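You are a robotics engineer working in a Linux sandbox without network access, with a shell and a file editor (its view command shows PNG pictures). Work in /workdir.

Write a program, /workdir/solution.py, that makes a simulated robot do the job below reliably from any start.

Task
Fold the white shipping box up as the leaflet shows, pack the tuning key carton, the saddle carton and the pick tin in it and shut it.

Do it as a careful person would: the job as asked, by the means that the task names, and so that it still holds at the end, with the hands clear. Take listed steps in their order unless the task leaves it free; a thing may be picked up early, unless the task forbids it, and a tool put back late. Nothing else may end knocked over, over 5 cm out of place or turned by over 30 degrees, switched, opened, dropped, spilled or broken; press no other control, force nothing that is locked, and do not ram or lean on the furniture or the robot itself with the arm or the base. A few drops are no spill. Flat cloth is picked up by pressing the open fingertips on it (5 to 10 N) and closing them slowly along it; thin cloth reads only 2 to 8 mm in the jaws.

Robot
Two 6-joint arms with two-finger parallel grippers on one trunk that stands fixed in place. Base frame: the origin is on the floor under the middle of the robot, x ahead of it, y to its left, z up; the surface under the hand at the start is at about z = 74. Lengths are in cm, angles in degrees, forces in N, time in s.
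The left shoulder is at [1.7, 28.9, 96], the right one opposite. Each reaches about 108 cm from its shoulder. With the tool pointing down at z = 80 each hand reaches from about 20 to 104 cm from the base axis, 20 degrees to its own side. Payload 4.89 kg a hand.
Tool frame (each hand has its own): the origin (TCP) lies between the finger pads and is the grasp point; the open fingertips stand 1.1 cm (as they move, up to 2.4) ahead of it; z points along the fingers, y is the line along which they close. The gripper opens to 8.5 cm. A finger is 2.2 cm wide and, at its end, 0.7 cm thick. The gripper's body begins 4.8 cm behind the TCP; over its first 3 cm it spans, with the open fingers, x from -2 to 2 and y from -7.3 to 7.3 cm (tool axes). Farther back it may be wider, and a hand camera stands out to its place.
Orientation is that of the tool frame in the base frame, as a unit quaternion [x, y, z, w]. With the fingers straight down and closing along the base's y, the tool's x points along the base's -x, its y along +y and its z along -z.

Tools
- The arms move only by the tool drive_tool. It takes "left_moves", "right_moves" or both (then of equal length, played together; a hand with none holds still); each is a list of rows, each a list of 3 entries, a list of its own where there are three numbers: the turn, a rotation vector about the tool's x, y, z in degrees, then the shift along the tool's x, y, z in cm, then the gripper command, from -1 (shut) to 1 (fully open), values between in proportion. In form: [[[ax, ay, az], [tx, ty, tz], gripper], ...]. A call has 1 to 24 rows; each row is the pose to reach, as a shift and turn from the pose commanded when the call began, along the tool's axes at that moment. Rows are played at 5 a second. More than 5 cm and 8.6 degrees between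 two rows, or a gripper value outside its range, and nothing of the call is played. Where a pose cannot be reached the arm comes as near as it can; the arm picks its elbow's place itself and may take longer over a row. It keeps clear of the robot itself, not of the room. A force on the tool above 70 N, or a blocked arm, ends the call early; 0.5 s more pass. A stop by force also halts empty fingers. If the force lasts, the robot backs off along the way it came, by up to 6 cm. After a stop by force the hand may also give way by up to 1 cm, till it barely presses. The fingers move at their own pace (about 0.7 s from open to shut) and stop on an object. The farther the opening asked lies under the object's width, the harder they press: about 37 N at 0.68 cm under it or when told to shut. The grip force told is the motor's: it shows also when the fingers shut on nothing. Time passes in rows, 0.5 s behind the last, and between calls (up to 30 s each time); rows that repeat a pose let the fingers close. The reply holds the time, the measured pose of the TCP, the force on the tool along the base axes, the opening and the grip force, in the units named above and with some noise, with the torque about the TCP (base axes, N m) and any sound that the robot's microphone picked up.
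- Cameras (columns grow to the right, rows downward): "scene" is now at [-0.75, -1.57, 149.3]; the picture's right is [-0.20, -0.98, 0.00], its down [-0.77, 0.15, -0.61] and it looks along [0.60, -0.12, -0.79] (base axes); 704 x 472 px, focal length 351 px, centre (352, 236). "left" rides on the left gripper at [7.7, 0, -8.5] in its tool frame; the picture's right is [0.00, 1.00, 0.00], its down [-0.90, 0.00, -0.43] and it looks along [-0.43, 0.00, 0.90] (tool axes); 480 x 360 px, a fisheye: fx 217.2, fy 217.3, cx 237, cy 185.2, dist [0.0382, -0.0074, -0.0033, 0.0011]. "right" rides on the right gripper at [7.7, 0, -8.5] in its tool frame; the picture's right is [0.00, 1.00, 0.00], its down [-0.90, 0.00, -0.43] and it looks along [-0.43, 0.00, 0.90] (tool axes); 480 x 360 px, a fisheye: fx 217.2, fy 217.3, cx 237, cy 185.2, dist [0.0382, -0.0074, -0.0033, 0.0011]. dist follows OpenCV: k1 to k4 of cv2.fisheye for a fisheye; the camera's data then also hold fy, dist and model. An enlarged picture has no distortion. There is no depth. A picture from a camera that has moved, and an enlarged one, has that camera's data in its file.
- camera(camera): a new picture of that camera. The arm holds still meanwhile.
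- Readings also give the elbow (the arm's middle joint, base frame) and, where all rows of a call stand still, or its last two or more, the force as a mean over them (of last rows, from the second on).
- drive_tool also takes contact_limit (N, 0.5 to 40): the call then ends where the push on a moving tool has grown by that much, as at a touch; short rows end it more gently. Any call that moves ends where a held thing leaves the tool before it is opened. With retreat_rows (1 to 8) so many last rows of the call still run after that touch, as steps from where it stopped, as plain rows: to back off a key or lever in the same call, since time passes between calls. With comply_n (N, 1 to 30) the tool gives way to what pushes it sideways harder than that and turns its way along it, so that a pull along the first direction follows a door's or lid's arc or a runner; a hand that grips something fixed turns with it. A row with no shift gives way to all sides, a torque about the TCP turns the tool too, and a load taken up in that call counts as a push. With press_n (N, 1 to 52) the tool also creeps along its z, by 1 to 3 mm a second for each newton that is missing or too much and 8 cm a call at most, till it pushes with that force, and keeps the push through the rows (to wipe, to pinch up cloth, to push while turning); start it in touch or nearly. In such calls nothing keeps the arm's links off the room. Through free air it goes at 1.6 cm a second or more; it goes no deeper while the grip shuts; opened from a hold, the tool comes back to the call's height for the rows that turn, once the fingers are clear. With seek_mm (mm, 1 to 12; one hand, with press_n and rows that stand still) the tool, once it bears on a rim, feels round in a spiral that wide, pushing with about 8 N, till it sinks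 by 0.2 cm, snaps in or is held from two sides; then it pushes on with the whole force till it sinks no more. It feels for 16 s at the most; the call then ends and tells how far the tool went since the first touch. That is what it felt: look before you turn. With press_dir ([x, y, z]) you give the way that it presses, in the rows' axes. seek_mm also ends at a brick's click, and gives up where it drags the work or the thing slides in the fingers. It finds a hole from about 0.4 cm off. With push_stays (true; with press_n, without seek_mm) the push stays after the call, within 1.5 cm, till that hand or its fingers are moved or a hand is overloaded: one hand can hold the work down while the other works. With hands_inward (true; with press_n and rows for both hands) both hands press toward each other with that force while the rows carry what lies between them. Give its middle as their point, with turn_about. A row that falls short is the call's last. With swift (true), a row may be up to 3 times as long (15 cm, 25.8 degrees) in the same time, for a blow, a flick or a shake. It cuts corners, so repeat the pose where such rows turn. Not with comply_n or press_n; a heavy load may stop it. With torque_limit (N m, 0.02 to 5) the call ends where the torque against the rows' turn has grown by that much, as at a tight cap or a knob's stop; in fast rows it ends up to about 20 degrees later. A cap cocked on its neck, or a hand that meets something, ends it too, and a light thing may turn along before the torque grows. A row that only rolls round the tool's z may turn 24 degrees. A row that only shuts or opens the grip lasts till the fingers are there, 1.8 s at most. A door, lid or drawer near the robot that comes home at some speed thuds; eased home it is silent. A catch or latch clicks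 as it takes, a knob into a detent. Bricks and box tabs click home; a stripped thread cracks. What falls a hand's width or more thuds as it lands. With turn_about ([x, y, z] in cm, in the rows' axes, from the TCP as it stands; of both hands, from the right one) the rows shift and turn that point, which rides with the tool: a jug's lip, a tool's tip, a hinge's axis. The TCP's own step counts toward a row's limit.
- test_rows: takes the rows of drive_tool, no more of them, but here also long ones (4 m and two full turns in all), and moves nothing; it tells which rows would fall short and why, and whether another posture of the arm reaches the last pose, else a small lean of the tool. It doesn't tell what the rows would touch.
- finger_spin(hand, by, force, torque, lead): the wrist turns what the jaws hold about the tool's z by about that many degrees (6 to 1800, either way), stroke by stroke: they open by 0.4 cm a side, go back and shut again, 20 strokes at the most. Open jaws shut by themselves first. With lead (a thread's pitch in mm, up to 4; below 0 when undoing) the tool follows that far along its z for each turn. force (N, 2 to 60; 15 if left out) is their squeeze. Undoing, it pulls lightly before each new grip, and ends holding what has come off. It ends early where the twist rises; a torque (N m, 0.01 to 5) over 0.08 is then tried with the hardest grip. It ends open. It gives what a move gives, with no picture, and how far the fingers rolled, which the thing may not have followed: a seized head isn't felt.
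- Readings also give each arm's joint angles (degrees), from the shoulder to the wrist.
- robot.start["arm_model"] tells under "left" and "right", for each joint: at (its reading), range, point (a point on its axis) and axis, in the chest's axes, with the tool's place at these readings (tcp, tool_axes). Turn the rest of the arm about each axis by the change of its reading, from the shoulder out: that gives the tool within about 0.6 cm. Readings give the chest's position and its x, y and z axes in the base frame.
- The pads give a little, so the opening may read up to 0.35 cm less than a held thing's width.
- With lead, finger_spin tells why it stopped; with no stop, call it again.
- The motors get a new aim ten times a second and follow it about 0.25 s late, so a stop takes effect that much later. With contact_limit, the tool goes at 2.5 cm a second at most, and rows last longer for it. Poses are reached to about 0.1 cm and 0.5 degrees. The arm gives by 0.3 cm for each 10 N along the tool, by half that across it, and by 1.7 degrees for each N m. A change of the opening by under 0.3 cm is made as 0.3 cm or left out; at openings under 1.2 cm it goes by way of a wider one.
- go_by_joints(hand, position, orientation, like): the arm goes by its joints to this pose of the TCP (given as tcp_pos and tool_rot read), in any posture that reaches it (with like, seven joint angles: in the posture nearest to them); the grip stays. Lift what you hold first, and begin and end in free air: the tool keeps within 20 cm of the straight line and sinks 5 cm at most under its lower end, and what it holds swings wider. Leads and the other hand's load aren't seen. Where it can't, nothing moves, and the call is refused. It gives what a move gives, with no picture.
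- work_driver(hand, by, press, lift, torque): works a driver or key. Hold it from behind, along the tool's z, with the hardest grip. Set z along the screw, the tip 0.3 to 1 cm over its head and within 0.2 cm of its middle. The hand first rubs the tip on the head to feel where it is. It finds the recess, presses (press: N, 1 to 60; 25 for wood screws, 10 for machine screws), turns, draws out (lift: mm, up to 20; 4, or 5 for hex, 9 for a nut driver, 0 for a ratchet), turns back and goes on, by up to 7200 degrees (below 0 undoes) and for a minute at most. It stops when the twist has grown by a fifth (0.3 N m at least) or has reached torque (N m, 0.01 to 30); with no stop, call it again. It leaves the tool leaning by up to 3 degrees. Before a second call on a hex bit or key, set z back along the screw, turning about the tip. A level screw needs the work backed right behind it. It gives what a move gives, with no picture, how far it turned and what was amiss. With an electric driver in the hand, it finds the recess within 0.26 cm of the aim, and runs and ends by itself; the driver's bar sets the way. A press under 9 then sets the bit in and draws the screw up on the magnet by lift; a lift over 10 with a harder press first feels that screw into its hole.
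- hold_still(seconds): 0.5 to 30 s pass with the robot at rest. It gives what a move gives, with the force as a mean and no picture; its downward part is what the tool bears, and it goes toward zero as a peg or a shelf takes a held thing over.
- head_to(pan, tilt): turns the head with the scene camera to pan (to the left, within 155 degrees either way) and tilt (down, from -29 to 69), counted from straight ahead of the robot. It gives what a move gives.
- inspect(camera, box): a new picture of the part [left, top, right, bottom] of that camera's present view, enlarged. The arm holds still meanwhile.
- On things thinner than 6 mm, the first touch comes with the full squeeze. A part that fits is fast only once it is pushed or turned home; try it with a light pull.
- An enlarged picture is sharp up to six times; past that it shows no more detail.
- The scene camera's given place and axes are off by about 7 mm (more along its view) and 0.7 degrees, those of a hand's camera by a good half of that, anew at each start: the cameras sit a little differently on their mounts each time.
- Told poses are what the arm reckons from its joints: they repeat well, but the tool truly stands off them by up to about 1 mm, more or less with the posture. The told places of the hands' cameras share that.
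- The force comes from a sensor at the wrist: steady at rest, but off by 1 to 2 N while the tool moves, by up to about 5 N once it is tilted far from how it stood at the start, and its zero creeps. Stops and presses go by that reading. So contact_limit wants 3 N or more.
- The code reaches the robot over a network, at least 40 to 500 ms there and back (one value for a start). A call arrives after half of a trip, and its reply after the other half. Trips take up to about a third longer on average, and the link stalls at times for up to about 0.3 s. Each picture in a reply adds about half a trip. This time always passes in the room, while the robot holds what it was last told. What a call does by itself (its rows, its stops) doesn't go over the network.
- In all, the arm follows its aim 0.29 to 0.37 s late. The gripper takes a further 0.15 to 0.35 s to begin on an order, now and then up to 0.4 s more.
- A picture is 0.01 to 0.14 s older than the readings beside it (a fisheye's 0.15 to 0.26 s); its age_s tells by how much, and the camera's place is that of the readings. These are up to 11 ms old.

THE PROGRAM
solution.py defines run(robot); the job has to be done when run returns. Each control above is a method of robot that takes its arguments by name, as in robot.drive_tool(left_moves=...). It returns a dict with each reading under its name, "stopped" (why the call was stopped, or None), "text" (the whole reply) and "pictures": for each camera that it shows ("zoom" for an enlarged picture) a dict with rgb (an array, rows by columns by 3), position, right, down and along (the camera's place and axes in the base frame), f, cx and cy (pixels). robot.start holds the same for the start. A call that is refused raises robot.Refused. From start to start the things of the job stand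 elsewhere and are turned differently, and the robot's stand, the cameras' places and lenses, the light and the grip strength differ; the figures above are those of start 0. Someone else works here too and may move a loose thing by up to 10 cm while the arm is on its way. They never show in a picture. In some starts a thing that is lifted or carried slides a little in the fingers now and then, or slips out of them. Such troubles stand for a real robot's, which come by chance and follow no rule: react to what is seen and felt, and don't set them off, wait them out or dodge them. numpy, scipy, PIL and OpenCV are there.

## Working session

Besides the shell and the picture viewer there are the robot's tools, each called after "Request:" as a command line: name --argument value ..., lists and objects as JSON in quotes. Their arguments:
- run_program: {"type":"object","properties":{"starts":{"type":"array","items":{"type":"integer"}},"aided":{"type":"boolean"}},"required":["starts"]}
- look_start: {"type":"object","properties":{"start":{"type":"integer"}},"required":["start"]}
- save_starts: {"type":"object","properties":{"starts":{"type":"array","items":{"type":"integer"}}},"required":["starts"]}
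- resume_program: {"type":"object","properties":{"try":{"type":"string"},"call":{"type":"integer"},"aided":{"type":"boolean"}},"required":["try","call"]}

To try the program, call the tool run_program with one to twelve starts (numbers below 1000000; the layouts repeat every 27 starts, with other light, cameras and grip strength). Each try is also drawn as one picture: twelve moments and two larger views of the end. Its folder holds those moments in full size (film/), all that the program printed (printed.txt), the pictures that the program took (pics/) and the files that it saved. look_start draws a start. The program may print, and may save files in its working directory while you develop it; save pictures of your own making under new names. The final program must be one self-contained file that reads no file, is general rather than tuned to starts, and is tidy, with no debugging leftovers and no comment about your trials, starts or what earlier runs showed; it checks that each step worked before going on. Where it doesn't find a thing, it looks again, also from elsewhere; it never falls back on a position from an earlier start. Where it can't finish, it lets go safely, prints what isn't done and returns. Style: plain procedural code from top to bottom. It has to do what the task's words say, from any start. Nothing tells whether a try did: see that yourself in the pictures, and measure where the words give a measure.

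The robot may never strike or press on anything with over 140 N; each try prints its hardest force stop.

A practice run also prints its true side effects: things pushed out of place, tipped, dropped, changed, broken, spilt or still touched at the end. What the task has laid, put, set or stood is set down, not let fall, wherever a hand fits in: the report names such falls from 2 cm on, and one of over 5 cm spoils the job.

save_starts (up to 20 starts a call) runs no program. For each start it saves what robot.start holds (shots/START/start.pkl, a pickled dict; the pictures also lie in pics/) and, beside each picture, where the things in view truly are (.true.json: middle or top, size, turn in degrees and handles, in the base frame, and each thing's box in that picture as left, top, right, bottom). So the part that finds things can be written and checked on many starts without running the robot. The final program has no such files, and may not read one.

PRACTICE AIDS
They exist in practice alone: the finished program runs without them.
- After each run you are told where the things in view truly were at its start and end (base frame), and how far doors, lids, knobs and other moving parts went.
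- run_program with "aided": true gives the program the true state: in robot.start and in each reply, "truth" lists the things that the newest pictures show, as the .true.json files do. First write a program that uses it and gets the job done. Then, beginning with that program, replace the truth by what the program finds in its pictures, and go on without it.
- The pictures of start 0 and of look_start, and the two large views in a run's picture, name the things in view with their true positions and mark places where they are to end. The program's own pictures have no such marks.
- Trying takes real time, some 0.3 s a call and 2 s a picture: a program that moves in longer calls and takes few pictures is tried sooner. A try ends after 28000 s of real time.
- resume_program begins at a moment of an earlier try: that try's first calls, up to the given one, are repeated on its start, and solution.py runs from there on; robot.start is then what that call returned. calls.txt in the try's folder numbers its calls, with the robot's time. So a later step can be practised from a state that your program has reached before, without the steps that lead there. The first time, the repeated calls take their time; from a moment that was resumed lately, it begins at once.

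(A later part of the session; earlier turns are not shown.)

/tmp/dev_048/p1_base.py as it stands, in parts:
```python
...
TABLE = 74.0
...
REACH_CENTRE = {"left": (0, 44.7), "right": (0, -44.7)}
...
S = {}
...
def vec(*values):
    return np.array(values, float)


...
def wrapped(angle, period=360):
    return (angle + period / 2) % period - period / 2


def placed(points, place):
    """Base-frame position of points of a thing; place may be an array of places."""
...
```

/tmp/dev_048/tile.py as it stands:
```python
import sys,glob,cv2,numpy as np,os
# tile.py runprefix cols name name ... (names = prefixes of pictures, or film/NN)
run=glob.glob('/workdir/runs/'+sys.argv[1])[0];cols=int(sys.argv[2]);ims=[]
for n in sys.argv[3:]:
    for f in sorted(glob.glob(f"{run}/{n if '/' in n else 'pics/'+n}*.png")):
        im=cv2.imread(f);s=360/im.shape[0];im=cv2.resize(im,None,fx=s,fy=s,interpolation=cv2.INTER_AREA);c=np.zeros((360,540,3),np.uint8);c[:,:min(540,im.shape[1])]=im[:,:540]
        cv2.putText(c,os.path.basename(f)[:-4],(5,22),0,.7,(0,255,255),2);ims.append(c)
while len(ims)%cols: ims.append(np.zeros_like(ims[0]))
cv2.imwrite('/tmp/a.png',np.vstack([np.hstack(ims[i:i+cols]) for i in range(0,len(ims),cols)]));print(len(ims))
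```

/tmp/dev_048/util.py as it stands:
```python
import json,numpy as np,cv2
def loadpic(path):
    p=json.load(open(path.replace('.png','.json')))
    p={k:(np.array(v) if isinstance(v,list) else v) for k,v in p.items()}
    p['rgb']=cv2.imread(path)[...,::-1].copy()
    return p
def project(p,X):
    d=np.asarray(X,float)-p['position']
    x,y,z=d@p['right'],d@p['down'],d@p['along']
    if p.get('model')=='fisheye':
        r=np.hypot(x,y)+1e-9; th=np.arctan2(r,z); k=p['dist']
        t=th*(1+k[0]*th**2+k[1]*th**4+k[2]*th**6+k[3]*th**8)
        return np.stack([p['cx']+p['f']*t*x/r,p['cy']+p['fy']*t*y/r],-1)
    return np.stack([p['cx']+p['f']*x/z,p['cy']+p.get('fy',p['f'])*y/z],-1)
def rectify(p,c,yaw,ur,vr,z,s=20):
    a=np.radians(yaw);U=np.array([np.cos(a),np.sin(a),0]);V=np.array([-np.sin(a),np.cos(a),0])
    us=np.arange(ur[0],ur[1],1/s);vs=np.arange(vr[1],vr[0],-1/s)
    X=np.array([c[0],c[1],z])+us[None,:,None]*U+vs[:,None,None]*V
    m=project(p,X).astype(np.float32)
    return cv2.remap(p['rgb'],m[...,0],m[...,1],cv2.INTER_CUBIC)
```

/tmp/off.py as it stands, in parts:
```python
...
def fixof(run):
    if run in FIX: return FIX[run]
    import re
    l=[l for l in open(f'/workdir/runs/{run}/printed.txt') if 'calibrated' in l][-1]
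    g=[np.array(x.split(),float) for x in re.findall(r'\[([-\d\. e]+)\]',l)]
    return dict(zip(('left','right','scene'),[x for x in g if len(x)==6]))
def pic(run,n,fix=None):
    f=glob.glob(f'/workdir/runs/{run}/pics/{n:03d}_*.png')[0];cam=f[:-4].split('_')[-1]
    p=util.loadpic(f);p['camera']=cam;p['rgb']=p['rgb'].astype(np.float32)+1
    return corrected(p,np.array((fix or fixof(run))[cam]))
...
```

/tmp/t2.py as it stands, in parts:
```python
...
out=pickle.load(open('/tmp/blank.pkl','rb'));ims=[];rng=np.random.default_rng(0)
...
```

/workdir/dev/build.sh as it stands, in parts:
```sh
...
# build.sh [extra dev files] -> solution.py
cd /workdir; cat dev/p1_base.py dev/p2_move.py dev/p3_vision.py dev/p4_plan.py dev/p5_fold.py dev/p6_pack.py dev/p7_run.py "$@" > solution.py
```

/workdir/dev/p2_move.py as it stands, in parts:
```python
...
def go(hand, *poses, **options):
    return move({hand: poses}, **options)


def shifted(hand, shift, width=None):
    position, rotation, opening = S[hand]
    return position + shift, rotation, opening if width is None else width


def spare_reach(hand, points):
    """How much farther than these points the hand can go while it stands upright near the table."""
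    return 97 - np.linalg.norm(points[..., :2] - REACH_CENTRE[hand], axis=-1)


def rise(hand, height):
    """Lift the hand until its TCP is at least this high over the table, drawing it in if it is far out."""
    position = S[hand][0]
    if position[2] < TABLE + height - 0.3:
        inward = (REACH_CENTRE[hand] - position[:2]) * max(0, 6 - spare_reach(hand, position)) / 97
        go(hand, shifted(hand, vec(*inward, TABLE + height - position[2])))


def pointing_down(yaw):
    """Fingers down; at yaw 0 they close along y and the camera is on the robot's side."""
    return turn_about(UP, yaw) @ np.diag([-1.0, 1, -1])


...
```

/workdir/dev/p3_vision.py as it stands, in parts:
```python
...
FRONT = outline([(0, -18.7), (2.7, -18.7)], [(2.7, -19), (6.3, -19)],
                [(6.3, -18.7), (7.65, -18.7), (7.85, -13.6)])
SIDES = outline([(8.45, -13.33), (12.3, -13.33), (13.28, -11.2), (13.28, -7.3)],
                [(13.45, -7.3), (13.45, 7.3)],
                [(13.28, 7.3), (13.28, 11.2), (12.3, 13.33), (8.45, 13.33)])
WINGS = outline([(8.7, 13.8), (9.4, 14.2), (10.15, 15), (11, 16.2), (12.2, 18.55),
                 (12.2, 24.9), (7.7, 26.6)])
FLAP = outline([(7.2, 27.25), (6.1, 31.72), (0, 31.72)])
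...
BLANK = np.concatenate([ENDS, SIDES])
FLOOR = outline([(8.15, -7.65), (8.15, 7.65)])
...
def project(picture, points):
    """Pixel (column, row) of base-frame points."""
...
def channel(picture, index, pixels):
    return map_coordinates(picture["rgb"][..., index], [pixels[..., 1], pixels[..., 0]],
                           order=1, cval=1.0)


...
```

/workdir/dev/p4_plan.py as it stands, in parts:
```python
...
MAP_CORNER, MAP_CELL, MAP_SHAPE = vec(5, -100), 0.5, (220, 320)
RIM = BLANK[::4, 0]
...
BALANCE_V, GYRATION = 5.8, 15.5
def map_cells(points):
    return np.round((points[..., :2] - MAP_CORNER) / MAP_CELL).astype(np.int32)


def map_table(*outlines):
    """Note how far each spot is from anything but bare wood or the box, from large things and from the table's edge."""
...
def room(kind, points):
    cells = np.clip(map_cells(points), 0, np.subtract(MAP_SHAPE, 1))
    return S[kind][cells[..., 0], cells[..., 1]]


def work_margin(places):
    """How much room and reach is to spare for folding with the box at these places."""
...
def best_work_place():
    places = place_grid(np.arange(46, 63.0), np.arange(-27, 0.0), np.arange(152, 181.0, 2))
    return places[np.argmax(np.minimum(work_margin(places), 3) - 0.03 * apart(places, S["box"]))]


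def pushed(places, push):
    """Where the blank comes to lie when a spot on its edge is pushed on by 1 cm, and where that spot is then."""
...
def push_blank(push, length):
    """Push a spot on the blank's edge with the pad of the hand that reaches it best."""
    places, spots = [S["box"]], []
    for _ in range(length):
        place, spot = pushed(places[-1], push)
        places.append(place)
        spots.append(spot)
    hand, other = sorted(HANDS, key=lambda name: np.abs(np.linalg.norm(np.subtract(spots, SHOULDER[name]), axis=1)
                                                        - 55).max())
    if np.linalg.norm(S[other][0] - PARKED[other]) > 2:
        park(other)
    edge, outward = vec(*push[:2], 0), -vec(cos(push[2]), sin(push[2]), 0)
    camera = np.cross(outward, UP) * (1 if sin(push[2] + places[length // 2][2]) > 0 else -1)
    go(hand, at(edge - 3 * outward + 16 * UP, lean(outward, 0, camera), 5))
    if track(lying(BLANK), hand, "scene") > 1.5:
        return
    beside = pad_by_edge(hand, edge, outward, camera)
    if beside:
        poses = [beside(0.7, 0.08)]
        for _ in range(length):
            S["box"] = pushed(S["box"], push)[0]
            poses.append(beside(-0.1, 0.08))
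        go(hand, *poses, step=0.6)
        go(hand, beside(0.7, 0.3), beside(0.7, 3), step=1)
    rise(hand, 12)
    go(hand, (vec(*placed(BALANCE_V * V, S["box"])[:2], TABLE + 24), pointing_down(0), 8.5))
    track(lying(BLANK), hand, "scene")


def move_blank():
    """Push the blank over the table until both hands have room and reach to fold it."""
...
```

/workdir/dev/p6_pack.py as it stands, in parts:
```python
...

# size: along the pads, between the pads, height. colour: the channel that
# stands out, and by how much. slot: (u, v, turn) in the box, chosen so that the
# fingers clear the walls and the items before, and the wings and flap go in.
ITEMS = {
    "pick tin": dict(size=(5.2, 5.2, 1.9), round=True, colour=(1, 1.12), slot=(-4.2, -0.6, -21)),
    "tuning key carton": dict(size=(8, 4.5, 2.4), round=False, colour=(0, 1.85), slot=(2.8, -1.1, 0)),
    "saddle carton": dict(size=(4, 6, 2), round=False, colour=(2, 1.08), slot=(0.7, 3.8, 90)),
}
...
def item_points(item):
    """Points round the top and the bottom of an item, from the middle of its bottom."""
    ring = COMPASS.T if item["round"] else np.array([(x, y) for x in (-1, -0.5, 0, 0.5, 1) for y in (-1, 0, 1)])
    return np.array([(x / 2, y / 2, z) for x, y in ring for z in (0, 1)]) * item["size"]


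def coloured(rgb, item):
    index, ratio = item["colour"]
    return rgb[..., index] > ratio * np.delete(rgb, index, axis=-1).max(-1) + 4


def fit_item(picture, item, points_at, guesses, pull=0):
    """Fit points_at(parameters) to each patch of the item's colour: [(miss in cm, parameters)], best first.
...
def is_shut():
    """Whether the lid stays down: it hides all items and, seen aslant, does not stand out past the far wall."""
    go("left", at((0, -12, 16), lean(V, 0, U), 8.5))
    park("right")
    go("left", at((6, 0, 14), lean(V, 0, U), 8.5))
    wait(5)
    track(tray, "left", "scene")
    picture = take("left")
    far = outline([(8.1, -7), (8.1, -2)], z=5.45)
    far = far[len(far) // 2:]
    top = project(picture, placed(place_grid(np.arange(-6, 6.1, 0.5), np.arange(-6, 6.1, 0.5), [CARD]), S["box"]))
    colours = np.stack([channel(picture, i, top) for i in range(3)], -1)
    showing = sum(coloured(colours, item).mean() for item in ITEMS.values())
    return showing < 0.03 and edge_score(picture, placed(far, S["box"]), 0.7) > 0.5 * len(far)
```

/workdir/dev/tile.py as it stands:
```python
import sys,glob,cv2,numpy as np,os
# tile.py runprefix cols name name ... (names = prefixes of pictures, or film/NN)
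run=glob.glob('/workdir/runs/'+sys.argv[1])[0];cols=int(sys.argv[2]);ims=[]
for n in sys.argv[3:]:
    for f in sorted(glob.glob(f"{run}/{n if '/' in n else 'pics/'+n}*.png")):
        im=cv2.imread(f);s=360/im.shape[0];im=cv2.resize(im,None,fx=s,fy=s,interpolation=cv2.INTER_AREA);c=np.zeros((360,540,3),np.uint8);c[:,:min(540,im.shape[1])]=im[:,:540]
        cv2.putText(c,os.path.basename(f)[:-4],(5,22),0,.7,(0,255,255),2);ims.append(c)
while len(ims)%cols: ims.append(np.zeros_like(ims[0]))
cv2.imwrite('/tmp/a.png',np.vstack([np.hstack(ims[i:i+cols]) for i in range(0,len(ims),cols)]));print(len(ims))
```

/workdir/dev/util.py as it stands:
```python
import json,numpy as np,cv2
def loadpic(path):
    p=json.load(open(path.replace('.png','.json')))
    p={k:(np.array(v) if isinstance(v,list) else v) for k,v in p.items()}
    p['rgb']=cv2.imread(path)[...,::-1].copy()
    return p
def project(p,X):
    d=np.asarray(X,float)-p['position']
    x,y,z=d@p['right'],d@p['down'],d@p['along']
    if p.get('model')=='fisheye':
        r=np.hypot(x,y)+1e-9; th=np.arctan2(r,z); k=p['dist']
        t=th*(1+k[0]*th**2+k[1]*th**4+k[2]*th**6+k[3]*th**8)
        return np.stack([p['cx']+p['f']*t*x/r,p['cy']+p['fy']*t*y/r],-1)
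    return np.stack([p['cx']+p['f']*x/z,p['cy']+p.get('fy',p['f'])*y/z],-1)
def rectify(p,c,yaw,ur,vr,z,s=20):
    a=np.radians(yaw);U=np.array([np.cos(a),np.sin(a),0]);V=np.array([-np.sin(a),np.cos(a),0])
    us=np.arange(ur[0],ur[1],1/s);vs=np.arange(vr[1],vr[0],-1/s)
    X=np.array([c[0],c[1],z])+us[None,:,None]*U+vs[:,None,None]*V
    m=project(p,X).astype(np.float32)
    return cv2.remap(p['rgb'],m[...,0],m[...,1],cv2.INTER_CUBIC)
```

View /workdir/runs/051_start3/film.png

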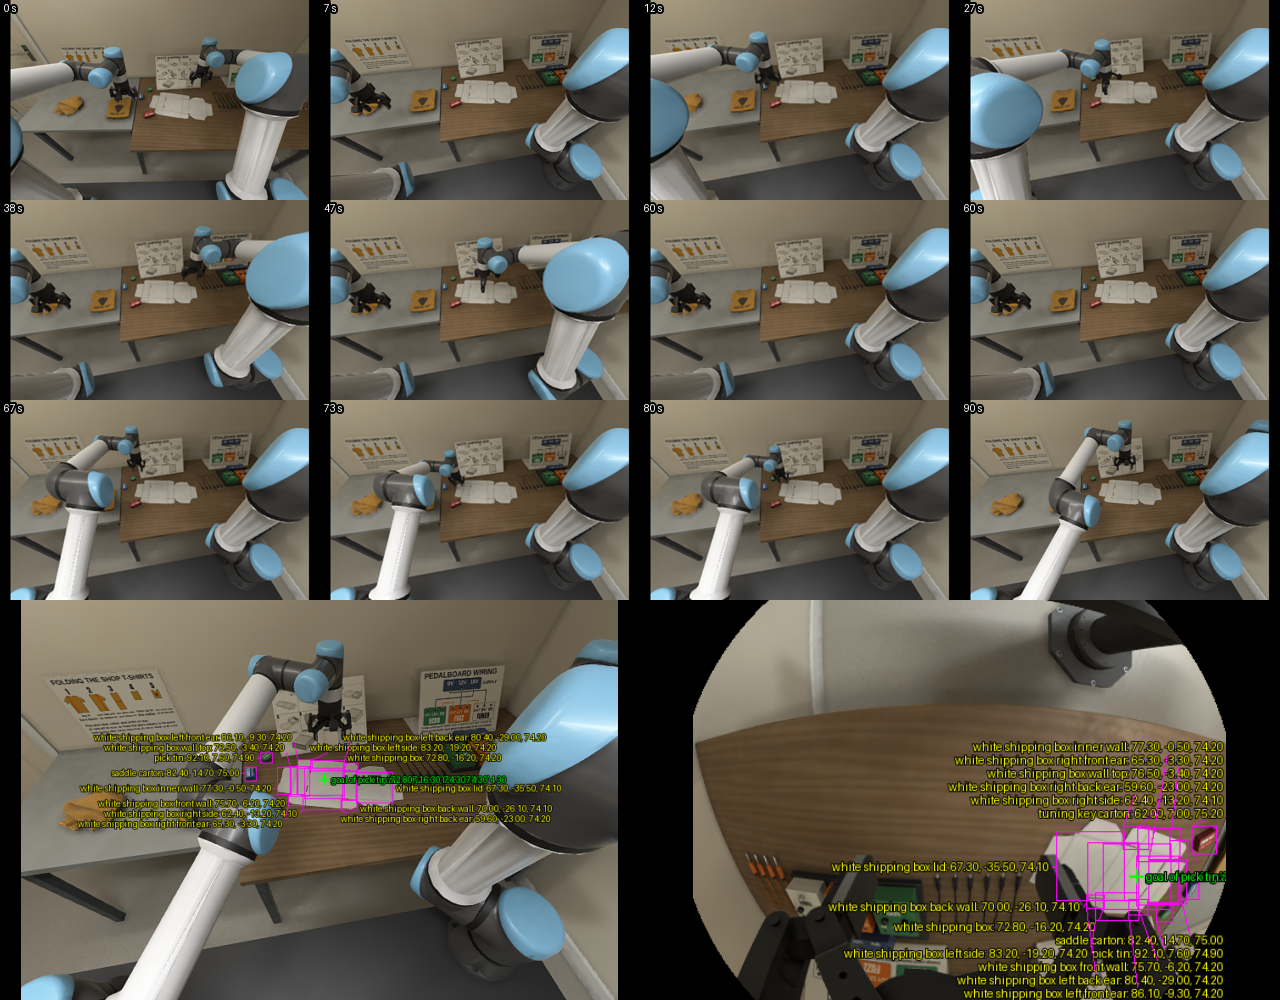

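```bash
cd /workdir; python3 dev/tile.py 051_start6 3 345_ 348_ 351_ 356_ 359_ 362_; cat > /tmp/t.py <<'E'
exec(open('/tmp/off.py').read())
run='051_start6'
item=ITEMS['tuning key carton']
for n in (345,348,351,356,359,362,365,369):
    p=pic(run,n);points=item_points(item)
    middle = p["position"] + p["along"] * (TABLE - p["position"][2]) / p["along"][2]
    g=[vec(*middle[:2],y) for y in (0,60,120)]
    print(n,p['position'],[(round(m,2),v) for m,v in fit_item(p,item,lambda pl:placed(points,pl),g)][:4])
E
python3 /tmp/t.py
```

```text
6
345 [ 72.37   3.09 106.15] [(np.float64(0.35), array([ 62.59,   9.45, 100.22])), (np.float64(0.35), array([ 62.59,   9.45, 100.22])), (np.float64(1.13), array([62.59,  9.43,  5.23]))]
348 [75.21  3.14 95.26] []
351 [75.25  3.22 90.78] []
356 [75.25  3.22 84.97] []
359 [75.25  3.2  91.94] []
362 [ 51.02 -13.71  91.8 ] [(np.float64(0.32), array([62.59,  9.34, 95.18])), (np.float64(0.32), array([62.59,  9.34, 95.18])), (np.float64(0.91), array([62.92,  9.48, -6.3 ]))]
365 [ 51.02 -13.71  91.8 ] [(np.float64(0.3), array([62.61,  9.31, 95.77])), (np.float64(0.3), array([62.61,  9.31, 95.77])), (np.float64(0.89), array([62.94,  9.45, -6.33]))]
369 [ 51.01 -13.71  88.01] [(np.float64(1.28), array([63.61,  8.15, 54.38])), (np.float64(1.28), array([63.61,  8.15, 54.38])), (np.float64(1.8), array([ 63.73,   8.59, 151.39]))]
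```

View /tmp/a.png

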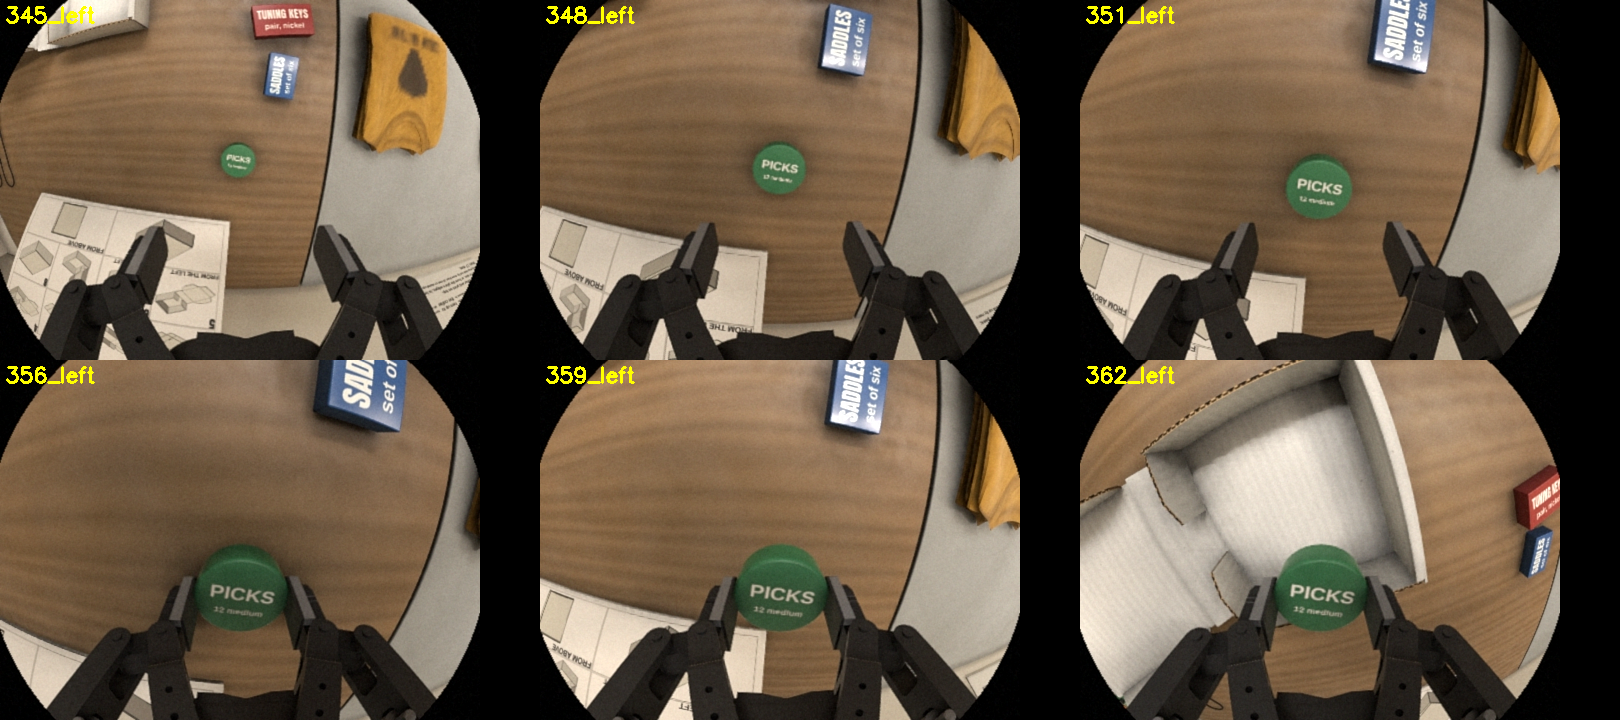

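```bash
cd /workdir; python3 dev/tile.py 051_start6 3 386_ 389_ 393_ 396_ 409_ 412_; sed -i 's/for n in (345.*/for n in (386,389,393,396,409,412):/' /tmp/t.py; python3 /tmp/t.py
```

```text
6
386 [ 57.27   8.78 106.26] [(np.float64(0.11), array([62.51,  9.29, 97.29])), (np.float64(0.11), array([62.51,  9.29, 97.29])), (np.float64(1.05), array([62.56,  9.31,  5.84]))]
389 [63.75  1.72 95.52] [(np.float64(2.04), array([63.08,  6.66, 17.49])), (np.float64(2.04), array([63.12,  6.69, 28.19])), (np.float64(2.16), array([ 62.99,   6.82, 105.93])), (np.float64(2.83), array([ 60.07,  11.38, 107.6 ]))]
393 [ 58.9    8.94 106.21] [(np.float64(0.14), array([62.51,  9.31, 97.17])), (np.float64(0.14), array([62.51,  9.31, 97.17])), (np.float64(1.06), array([62.6 ,  9.33,  6.08]))]
396 [63.69  1.64 95.46] [(np.float64(2.06), array([63.03,  6.61, 17.43])), (np.float64(2.06), array([63.06,  6.64, 28.14])), (np.float64(2.17), array([ 62.94,   6.78, 105.83])), (np.float64(2.91), array([ 60.09,  11.18, 107.57]))]
409 [ 58.67   9.09 106.11] [(np.float64(0.25), array([56.64,  8.99, 97.43])), (np.float64(0.25), array([56.64,  8.99, 97.43])), (np.float64(1.07), array([56.67,  9.  ,  5.12]))]
412 [ 52.86   8.76 106.08] [(np.float64(0.14), array([56.58,  9.07, 97.83])), (np.float64(0.14), array([56.58,  9.07, 97.83])), (np.float64(1.05), array([56.67,  9.08,  0.7 ]))]
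```

View /tmp/a.png

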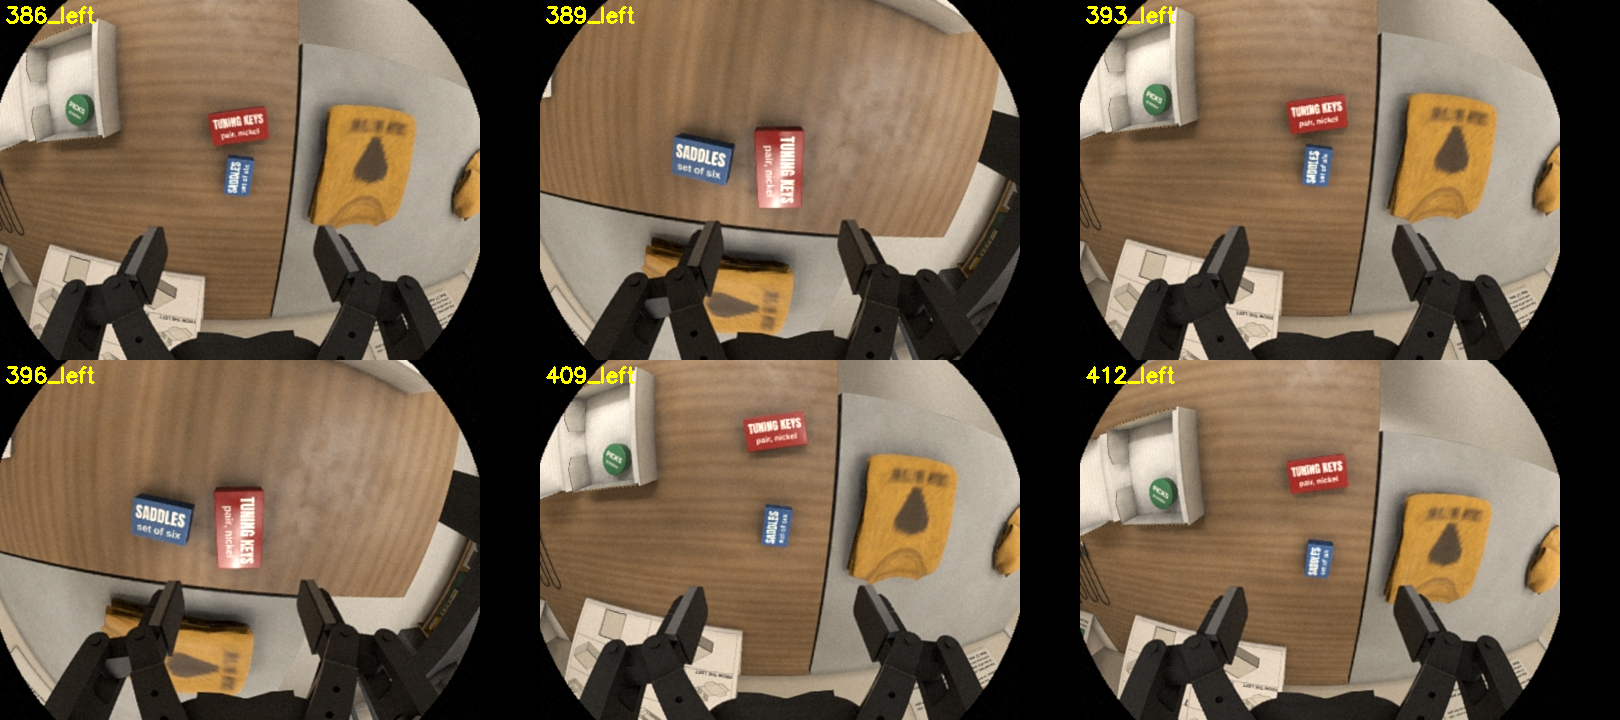

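```bash
cd /workdir; cat > /tmp/t.py <<'E'
exec(open('/tmp/off.py').read())
import os
ims=[]
for run,n in (('051_start6',389),('051_start6',348),('051_start6',351)):
    p=pic(run,n);rgb=cv2.GaussianBlur(p['rgb'],(0,0),.6);h=cv2.cvtColor(rgb,cv2.COLOR_RGB2HSV)
    if n==389:
        for y in range(130,210,8): print(y,rgb[y,222].round(),h[y,222].round(2),'wood',rgb[y,330].round(),h[y,330].round(2))
    else:
        for y in range(10,70,8): print(y,rgb[y,292 if n==348 else 300].round(),h[y,292 if n==348 else 300].round(2))
# hue histograms of all saturated pixels per run
for run in sorted(glob.glob('runs/051_*'))+sorted(glob.glob('runs/044_*')):
    fs=sorted(glob.glob(run+'/pics/*_left.png'))[-45:-8:3];H=[]
    for f in fs:
        rgb=cv2.GaussianBlur(cv2.imread(f)[...,::-1].astype(np.float32)+1,(0,0),.6);h=cv2.cvtColor(rgb,cv2.COLOR_RGB2HSV)
        m=(h[...,1]*h[...,2]>12)&(h[...,1]>.2);H.append(h[...,0][m])
    if not H: continue
    H=wrapped(np.concatenate(H)-120)+120
    c,e=np.histogram(H,np.arange(-24,41,4));print(run[5:],c//len(fs),'g',np.percentile(H[(H>70)&(H<180)],[2,50,98]).round() if ((H>70)&(H<180)).any() else '','b',np.percentile(H[(H>180)&(H<280)],[2,50,98]).round() if ((H>180)&(H<280)).any() else '')
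print(e)
E
python3 /tmp/t.py
```

```text
130 [93. 34. 26.] [ 7.18  0.72 92.98] wood [163. 139. 117.] [ 28.78   0.28 162.72]
138 [151.  57.  51.] [  3.6    0.66 150.75] wood [153. 124. 102.] [ 26.44   0.33 152.83]
146 [174.  97.  89.] [  5.95   0.49 173.54] wood [161. 134. 110.] [ 27.55   0.32 161.44]
154 [174.  95.  87.] [  5.12   0.5  173.93] wood [157. 128. 103.] [ 28.06   0.35 157.29]
162 [190. 115. 105.] [  6.73   0.44 189.55] wood [160. 131. 104.] [ 29.16   0.35 160.12]
170 [207. 136. 126.] [  7.42   0.39 206.78] wood [154. 127. 100.] [ 29.59   0.35 154.49]
178 [214. 146. 134.] [  8.61   0.37 214.46] wood [148. 121.  98.] [ 27.57   0.34 147.79]
186 [222. 151. 138.] [  9.     0.38 221.68] wood [144. 116.  90.] [ 28.98   0.38 143.97]
194 [227. 153. 142.] [  7.93   0.38 226.75] wood [152. 122.  95.] [ 27.61   0.37 152.22]
202 [233. 164. 152.] [  8.75   0.35 233.34] wood [152. 123.  93.] [ 30.99   0.38 151.53]
10 [118. 136. 169.] [219.72   0.3  169.06]
18 [106. 124. 160.] [220.2    0.34 160.35]
26 [111. 130. 162.] [217.75   0.31 161.86]
34 [161. 169. 186.] [220.74   0.13 185.52]
42 [233. 236. 237.] [191.9    0.02 237.05]
50 [255. 255. 254.] [ 61.79   0.01 255.37]
58 [256. 254. 254.] [353.56   0.01 255.66]
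66 [188. 190. 206.] [235.17   0.09 206.49]
10 [ 74.  89. 116.] [217.67   0.36 115.79]
18 [107. 126. 160.] [218.82   0.33 159.79]
26 [118. 136. 171.] [220.23   0.31 170.68]
34 [130. 144. 175.] [221.79   0.26 174.93]
42 [147. 157. 182.] [222.64   0.2  182.11]
50 [184. 184. 204.] [239.86   0.1  203.93]
58 [255. 254. 256.] [253.83   0.   255.57]
66 [37. 31. 27.] [22.96  0.27 37.42]
051_start0 [    0     0     0     0     0     0   591  1440   695   356   334   286   474 58133 10312  3414] g [ 87. 124. 132.] b [210. 216. 222.]
051_start11 [    0     0     0     0    14    50   749   841   525   229   167   149   354 16950 50219  6288] g [ 84. 127. 135.] b [206. 214. 220.]
051_start20 [    0     0     0     0     0     0   437  1202   668   363   341   571 12216 64830 21334  1738] g [ 77. 118. 127.] b [210. 216. 224.]
051_start26 [    0     0     0     0     0     0   223  1257   763   391   300   351  1615 69940 22439  6280] g [ 76. 115. 126.] b [209. 215. 223.]
051_start4 [     0      0      0      1      1      0     75   1567    865    490    619   6150 119022  22836    313     72] g [ 72. 103. 114.] b [210. 218. 227.]
051_start6 [    0     0     0     0     0     0   530  1190   594   303   264   347  5420 71843 10361  3039] g [ 83. 122. 132.] b [210. 216. 224.]
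051_start7 [    0     0     0     0     0     0   353  1229   923   397   314   298   542 47295 20964 10481] g [ 80. 120. 129.] b [208. 214. 219.]
044_start2 [    0     0     0     0     0     0    75   903   584   242   259   298  2017 72814 26315 10441] g [ 74. 113. 123.] b [208. 214. 219.]
044_start20 [    0     0     0     0     0     0   420  1416   812   436   378   563 12549 68484 15988  1657] g [ 77. 117. 127.] b [212. 216. 229.]
044_start26 [    0     0     0     0     0     0     2   402   354   172   111   209  1216 58651 19366  6664] g [ 73. 108. 123.] b [212. 216. 227.]
044_start6 [    0     0     0     0     0     0   417  1152   678   308   261   339  3997 67171 10391  3707] g [ 80. 122. 131.] b [211. 217. 225.]
044_start8 [    0     0     0     0     0     0   593  1452   699   347   266   456  4524 55941 17128  5642] g [ 80. 122. 131.] b [209. 215. 223.]
[-24 -20 -16 -12  -8  -4   0   4   8  12  16  20  24  28  32  36  40]
```

```bash
cd /workdir; cat > /tmp/t.py <<'E'
exec(open('/tmp/off.py').read())
from multiprocessing import Pool
old=coloured
NEW={0:(0,15,.3),1:(125,55,.14),2:(220,35,.1)}
def new(rgb,item):
    c,w,s=NEW[item['colour'][0]]
    h=cv2.cvtColor(rgb.astype(np.float32),cv2.COLOR_RGB2HSV)
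    return (np.abs(wrapped(h[...,0]-c))<w)&(h[...,1]*h[...,2]>s*h[...,2]+4)
def job(a):
    global coloured
    run,n=a;p=pic(run,n);out=[]
    for name,item in ITEMS.items():
        points=item_points(item)
        middle = p["position"] + p["along"] * (TABLE - p["position"][2]) / p["along"][2]
        g=[vec(*middle[:2],y) for y in ((0,) if item['round'] else (0,60,120))]
        r=[]
        for f in (old,new):
            coloured=f
            fits=[(m,pl) for m,pl in fit_item(p,item,lambda pl:placed(points,pl),g) if m<1.6 and 22<pl[0]<112 and -42<pl[1]<22]
            r.append(fits[0] if fits else (9,np.zeros(3)))
        out.append((run,n,name[:3],p['camera'],r))
    return out
jobs=[]
for run in '051_start0 051_start4 051_start6 051_start20 051_start7'.split():
    fs=sorted(glob.glob(f'runs/{run}/pics/*.png'))[-75:-14]
    jobs+=[(run,int(f.split('/')[-1][:3])) for f in fs]
res=sum(Pool(8).map(job,jobs),[])
for cam in ('left','scene'):
  for nm in ('pic','tun','sad'):
    R=[r for r in res if r[2]==nm and r[3]==cam];a=np.array([[r[4][0][0],r[4][1][0]] for r in R]);both=(a<.4).all(1)
    d=np.array([np.linalg.norm(r[4][0][1][:2]-r[4][1][1][:2]) for r in R])
    print(cam,nm,len(a),'flat',(a<.4).sum(0),'seen',(a<1.6).sum(0),'mean',a[both].mean(0).round(3),'shift',np.percentile(d[both],[50,95]) if both.any() else '')
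    for r,x,dd in zip(R,a,d):
        if cam=='left' and (abs(min(x[0],2)-min(x[1],2))>.5 or (dd>3 and x.max()<2)): print('    ',r[0],r[1],x.round(2),r[4][0][1],r[4][1][1])
for s in range(27):
    o=[]
    for cam in ('left','right','scene'):
        f=glob.glob(f'shots/{s}/pics/*{cam}.png')[0];h=cv2.cvtColor(cv2.GaussianBlur(cv2.imread(f)[...,::-1].astype(np.float32)+1,(0,0),.6),cv2.COLOR_RGB2HSV)
        m=(h[...,1]>.3)&(h[...,2]>50)&(h[...,0]<45);o.append(np.percentile(h[...,0][m],[10,50]).round() if m.any() else None)
    print(s,*o,end=' | ')
E
nproc; time python3 /tmp/t.py
```

```text
2
left pic 187 flat [77 81] seen [120 115] mean [0.15 0.1 ] shift [0.03 0.15]
     051_start4 406 [9.   1.45] [0. 0. 0.] [  59.24  -20.93 -131.33]
     051_start4 464 [1.48 0.69] [  59.3   -19.81 -252.35] [  58.25  -18.63 -213.92]
     051_start20 426 [1.28 0.56] [ 58.86 -19.11 -18.45] [ 57.82 -18.48  82.62]
     051_start20 437 [9. 1.] [0. 0. 0.] [  58.1   -19.85 -184.32]
     051_start7 315 [1.52 0.97] [ 74.56  -1.55 216.9 ] [ 75.12  -0.98 266.61]
left tun 187 flat [81 90] seen [122 125] mean [0.19 0.13] shift [0.06 0.15]
     051_start0 590 [0.79 0.12] [ 63.5    8.36 -58.98] [ 63.82   7.99 122.36]
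     051_start0 623 [1.39 0.78] [ 52.96 -19.42 149.48] [ 52.69 -17.68  -4.  ]
     051_start0 626 [9.   1.34] [0. 0. 0.] [ 54.33 -19.42 135.53]
     051_start6 389 [9.   0.12] [0. 0. 0.] [62.46  9.4  97.62]
     051_start6 396 [9.  0.1] [0. 0. 0.] [62.45  9.38 97.39]
     051_start6 415 [0.8  0.12] [ 56.03   8.52 112.43] [56.54  9.15 97.8 ]
     051_start7 239 [1.37 0.12] [50.2  -2.67 29.46] [49.11 -1.21 24.09]
     051_start7 251 [1.19 0.18] [50.17 -2.3  37.21] [49.23 -1.24 24.52]
left sad 187 flat [101 104] seen [151 152] mean [0.23 0.22] shift [0.02 0.11]
     051_start7 439 [1.47 9.  ] [64.09  5.7  72.69] [0. 0. 0.]
scene pic 103 flat [36 65] seen [73 75] mean [0.25 0.17] shift [0.07 0.15]
scene tun 103 flat [43 75] seen [89 99] mean [0.27 0.28] shift [0.06 0.17]
scene sad 103 flat [15 22] seen [95 95] mean [0.35 0.35] shift [0.01 0.05]
0 [30. 31.] [29. 31.] [32. 33.] | 1 [28. 30.] [29. 30.] [29. 30.] | 2 [29. 30.] [27. 28.] [30. 31.] | 3 [29. 31.] [31. 32.] [35. 36.] | 4 [26. 28.] [30. 32.] [26. 28.] | 5 [31. 32.] [29. 30.] [30. 32.] | 6 [29. 30.] [27. 29.] [30. 31.] | 7 [30. 32.] [32. 34.] [30. 31.] | 8 [29. 32.] [29. 30.] [28. 29.] | 9 [29. 31.] [31. 32.] [30. 31.] | 10 [29. 31.] [30. 31.] [31. 32.] | 11 [31. 34.] [32. 34.] [31. 33.] | 12 [28. 30.] [29. 30.] [28. 29.] | 13 [30. 32.] [29. 30.] [30. 31.] | 14 [30. 33.] [27. 29.] [29. 30.] | 15 [28. 29.] [31. 33.] [29. 31.] | 16 [30. 32.] [27. 28.] [27. 29.] | 17 [30. 32.] [30. 31.] [31. 33.] | 18 [30. 31.] [29. 31.] [29. 31.] | 19 [30. 32.] [27. 29.] [29. 30.] | 20 [28. 30.] [30. 31.] [30. 32.] | 21 [30. 31.] [29. 30.] [32. 33.] | 22 [30. 33.] [30. 32.] [31. 33.] | 23 [28. 29.] [29. 30.] [29. 30.] | 24 [29. 31.] [29. 30.] [28. 30.] | 25 [28. 31.] [31. 32.] [30. 32.] | 26 [29. 31.] [29. 30.] [30. 34.] | 
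real	0m36.694s
user	1m9.340s
sys	0m1.974s
```

```bash
cd /workdir; python3 - <<'E'
def sub(f,a,b):
    s=open(f).read();assert s.count(a)==1,(f,a,s.count(a));open(f,'w').write(s.replace(a,b))
f='dev/p6_pack.py'
sub(f,'''# size: along the pads, between the pads, height. colour: the channel that
# stands out, and by how much. slot: (u, v, turn) in the box, chosen so that the
''','''# size: along the pads, between the pads, height. colour: hue, its tolerance and
# the least saturation. slot: (u, v, turn) in the box, chosen so that the
''')
sub(f,'colour=(1, 1.12)','colour=(125, 55, 0.14)')
sub(f,'colour=(0, 1.85)','colour=(0, 15, 0.3)')
sub(f,'colour=(2, 1.08)','colour=(220, 35, 0.1)')
sub(f,'''    index, ratio = item["colour"]
    return rgb[..., index] > ratio * np.delete(rgb, index, axis=-1).max(-1) + 4
''','''    wanted, tolerance, least = item["colour"]
    hue, saturation, value = cv2.split(cv2.cvtColor(rgb, cv2.COLOR_RGB2HSV))
    return (np.abs(wrapped(hue - wanted)) < tolerance) & ((saturation - least) * value > 4)
''')
sub(f,'colours = np.stack([channel(picture, i, top) for i in range(3)], -1)','colours = np.dstack([channel(picture, i, top) for i in range(3)])')
sub('dev/p4_plan.py','''    go(hand, (vec(*placed(BALANCE_V * V, S["box"])[:2], TABLE + 24), pointing_down(0), 8.5))
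''','''    go(hand, (in_reach(hand, placed(vec(0, BALANCE_V, 24), S["box"]), 12), pointing_down(0), 8.5))
''')
sub('dev/p2_move.py','''def rise(hand, height):
    """Lift the hand until its TCP is at least this high over the table, drawing it in if it is far out."""
    position = S[hand][0]
    if position[2] < TABLE + height - 0.3:
        inward = (REACH_CENTRE[hand] - position[:2]) * max(0, 6 - spare_reach(hand, position)) / 97
        go(hand, shifted(hand, vec(*inward, TABLE + height - position[2])))
''','''def in_reach(hand, point, spare):
    """The point, drawn in toward the robot until the hand has this much reach to spare."""
    return point + vec(*(REACH_CENTRE[hand] - point[:2]), 0) * max(0, spare - spare_reach(hand, point)) / 97


def rise(hand, height):
    """Lift the hand until its TCP is at least this high over the table."""
    position, rotation, width = S[hand]
    if position[2] < TABLE + height - 0.3:
        go(hand, (in_reach(hand, vec(*position[:2], TABLE + height), 6), rotation, width))
''')
E
ls /tmp/*.py; cat /tmp/t2.py | head -60; ls runs/051_start0/pics | grep scene.png | head -6
```

```text
/tmp/c.py
/tmp/lay.py
/tmp/m.py
/tmp/off.py
/tmp/out.py
/tmp/r.py
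/tmp/sol_copy.py
/tmp/t.py
/tmp/t1.py
/tmp/t2.py
/tmp/t3.py
/tmp/t4.py
/tmp/t5.py
/tmp/t6.py
/tmp/t7.py
/tmp/t8.py
/tmp/t9.py
/tmp/v.py
import sys,json,pickle,time
exec(''.join(open(f'/workdir/dev/{f}.py').read() for f in('p1_base','p2_move','p3_vision','p4_plan')))
np.set_printoptions(precision=1,suppress=True,linewidth=200)
out=pickle.load(open('/tmp/blank.pkl','rb'));ims=[];rng=np.random.default_rng(0)
for n in [int(a) for a in sys.argv[1:]] or range(27):
    s=pickle.load(open(f'/workdir/shots/{n}/start.pkl','rb'));p=s['pictures']['scene'];p=dict(p,rgb=p['rgb'].astype(np.float32)+1)
    S['box']=out[n];map_table(p);g=best_work_place();o=f"{n} {S['box']} -> {g} m={work_margin(g):.1f} "
    xy = MAP_CORNER + MAP_CELL * np.moveaxis(np.indices(MAP_SHAPE), 0, -1);pix=project(p,np.dstack([xy,np.full(MAP_SHAPE,TABLE)]))
    im=np.dstack([channel(p,i,pix) for i in(2,1,0)]).astype(np.uint8);im[S['clear']==0]=im[S['clear']==0]//2+np.uint8([0,0,100]);im[(S['on table']>0)&(S['on table']<.8)]=(255,0,0)
    t0=time.time();k=0;mc=9
    while work_margin(S['box'])<min(1,work_margin(g)-.8) and k<14:
        g=best_work_place();v,d=plan_push(g);k+=1;o+=f'({v[0]:.0f},{v[1]:.0f}:{d})'
        GYRATION=15.5*(1+.07*rng.normal());BALANCE_V=5.8+.7*rng.normal()
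        for i in range(d): S['box'],sp=pushed(S['box'],v);mc=min(mc,room('clear',placed(RIM,S['box'])).min());c=map_cells(sp);im[c[0],c[1]]=(0,255,255)
        BALANCE_V,GYRATION=5.8,15.5
    for c in map_cells(placed(BLANK[:,0],S['box'])): im[c[0],c[1]]=(0,255,0)
    print(o,f"end m={work_margin(S['box']):.1f} minclear {mc:.1f} {time.time()-t0:.1f}s")
    im=im[::-1,::-1].copy();cv2.putText(im,str(n),(3,20),0,.7,(255,255,255),2);ims.append(im)
while len(ims)%5: ims.append(ims[0]*0)
cv2.imwrite('/tmp/a.png',np.vstack([np.hstack(ims[i:i+5]) for i in range(0,len(ims),5)]))
000_scene.png
003_scene.png
004_scene.png
041_scene.png
042_scene.png
047_scene.png
```

```bash
cd /workdir; cat > /tmp/t10.py <<'E'
exec(open('/tmp/off.py').read())
import pickle,time,re
from multiprocessing import Pool
np.set_printoptions(precision=1)
out=pickle.load(open('/tmp/blank.pkl','rb'))
def load(n):
    if isinstance(n,str):
        l=[l for l in open(f'/workdir/runs/{n}/printed.txt') if 'calibrated' in l][0]
        box=np.array(re.findall(r'\[([-\d\. e]+)\]',l)[1].split(),float)
        k=[int(f.split('/')[-1][:3]) for f in sorted(glob.glob(f'/workdir/runs/{n}/pics/*scene.png'))]
        k=[b for a,b in zip(k,k[1:]) if b==a+1 and a>20][0]
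        return pic(n,k),box
    s=pickle.load(open(f'/workdir/shots/{n}/start.pkl','rb'));p=s['pictures']['scene'];return dict(p,rgb=p['rgb'].astype(np.float32)+1),out[n]
def job(n):
    global take,GYRATION,BALANCE_V,push_blank
    rng=np.random.default_rng(SEED);p,S['box']=load(n);take=lambda c:p
    map_table(np.concatenate([FRONT, FLOOR]), SIDES, WINGS, FLAP);g=best_work_place();o=[f"{n} {S['box']} -> {g} m={work_margin(g):.1f} "]
    xy = MAP_CORNER + MAP_CELL * np.moveaxis(np.indices(MAP_SHAPE), 0, -1);pix=project(p,np.dstack([xy,np.full(MAP_SHAPE,TABLE)]))
    im=np.dstack([channel(p,i,pix) for i in(2,1,0)]).clip(0,255).astype(np.uint8);im[S['clear']==0]=im[S['clear']==0]//2+np.uint8([0,0,100]);im[(S['on table']>0)&(S['on table']<.8)]=(255,0,0)
    t0=time.time();mc=[9]
    def push_blank(v,d):
        global GYRATION,BALANCE_V
        o.append(f'({v[0]:.0f},{v[1]:.0f}:{d})');keep=GYRATION,BALANCE_V
        GYRATION=16.5*(1+.07*rng.normal());BALANCE_V=5.8+.7*rng.normal()
        for i in range(d): S['box'],sp=pushed(S['box'],v);mc.append(room('clear',placed(RIM,S['box'])).min());c=map_cells(sp);im[c[0],c[1]]=(0,255,255)
        GYRATION,BALANCE_V=keep
    try: move_blank()
    except Trouble: o.append('TROUBLE')
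    for c in map_cells(placed(BLANK[:,0],g)): im[c[0],c[1]]=(255,0,255)
    for c in map_cells(placed(BLANK[:,0],S['box'])): im[c[0],c[1]]=(0,255,0)
    im=im[::-1,::-1].copy();cv2.putText(im,str(n).replace('_start','/'),(3,20),0,.7,(255,255,255),2)
    return im,''.join(o)+f" end m={work_margin(S['box']):.1f} minclear {min(mc):.1f} {time.time()-t0:.0f}s"
SEED=0
names=[int(a) if a.isdigit() else a for a in sys.argv[1:]] or range(27)
r=Pool(2).map(job,names);ims=[a for a,b in r]
for a,b in r: print(b)
k=min(5,len(ims))
while len(ims)%k: ims.append(ims[0]*0)
im=np.vstack([np.hstack(ims[i:i+k]) for i in range(0,len(ims),k)]);cv2.imwrite('/tmp/a.png',cv2.resize(im,None,fx=5/k,fy=5/k) if k>1 else cv2.resize(im,None,fx=3,fy=3))
E
time python3 /tmp/t10.py 051_start0 051_start3 051_start4
```

```text
051_start0 [ 58.5 -21.8 139.1] -> [ 47.  -9. 166.] m=0.5 (-10,26:1)(-13,-3:5)(-4,32:1)(-13,9:1)(-13,2:1)(-10,26:1)(-10,26:1)(-13,2:1)(-10,26:1)(-10,26:1)(-13,-3:1)(-13,-9:1)(-13,-9:1)(-13,-9:1)(-13,-3:1)(-13,-9:1) end m=-1.0 minclear 0.0 12s
051_start3 [ 73.5 -12.7 167.4] -> [ 56. -24. 156.] m=2.9 (-4,-19:4)(-12,22:11)(0,-19:15)(-13,-3:7) end m=2.9 minclear 2.0 2s
051_start4 [ 52.2 -14.4 209.8] -> [ 54. -18. 164.] m=0.8 (-12,22:17)(13,-9:11)(-4,-19:1) end m=0.4 minclear 1.8 2s
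real	0m12.414s
user	0m16.832s
sys	0m0.211s
```

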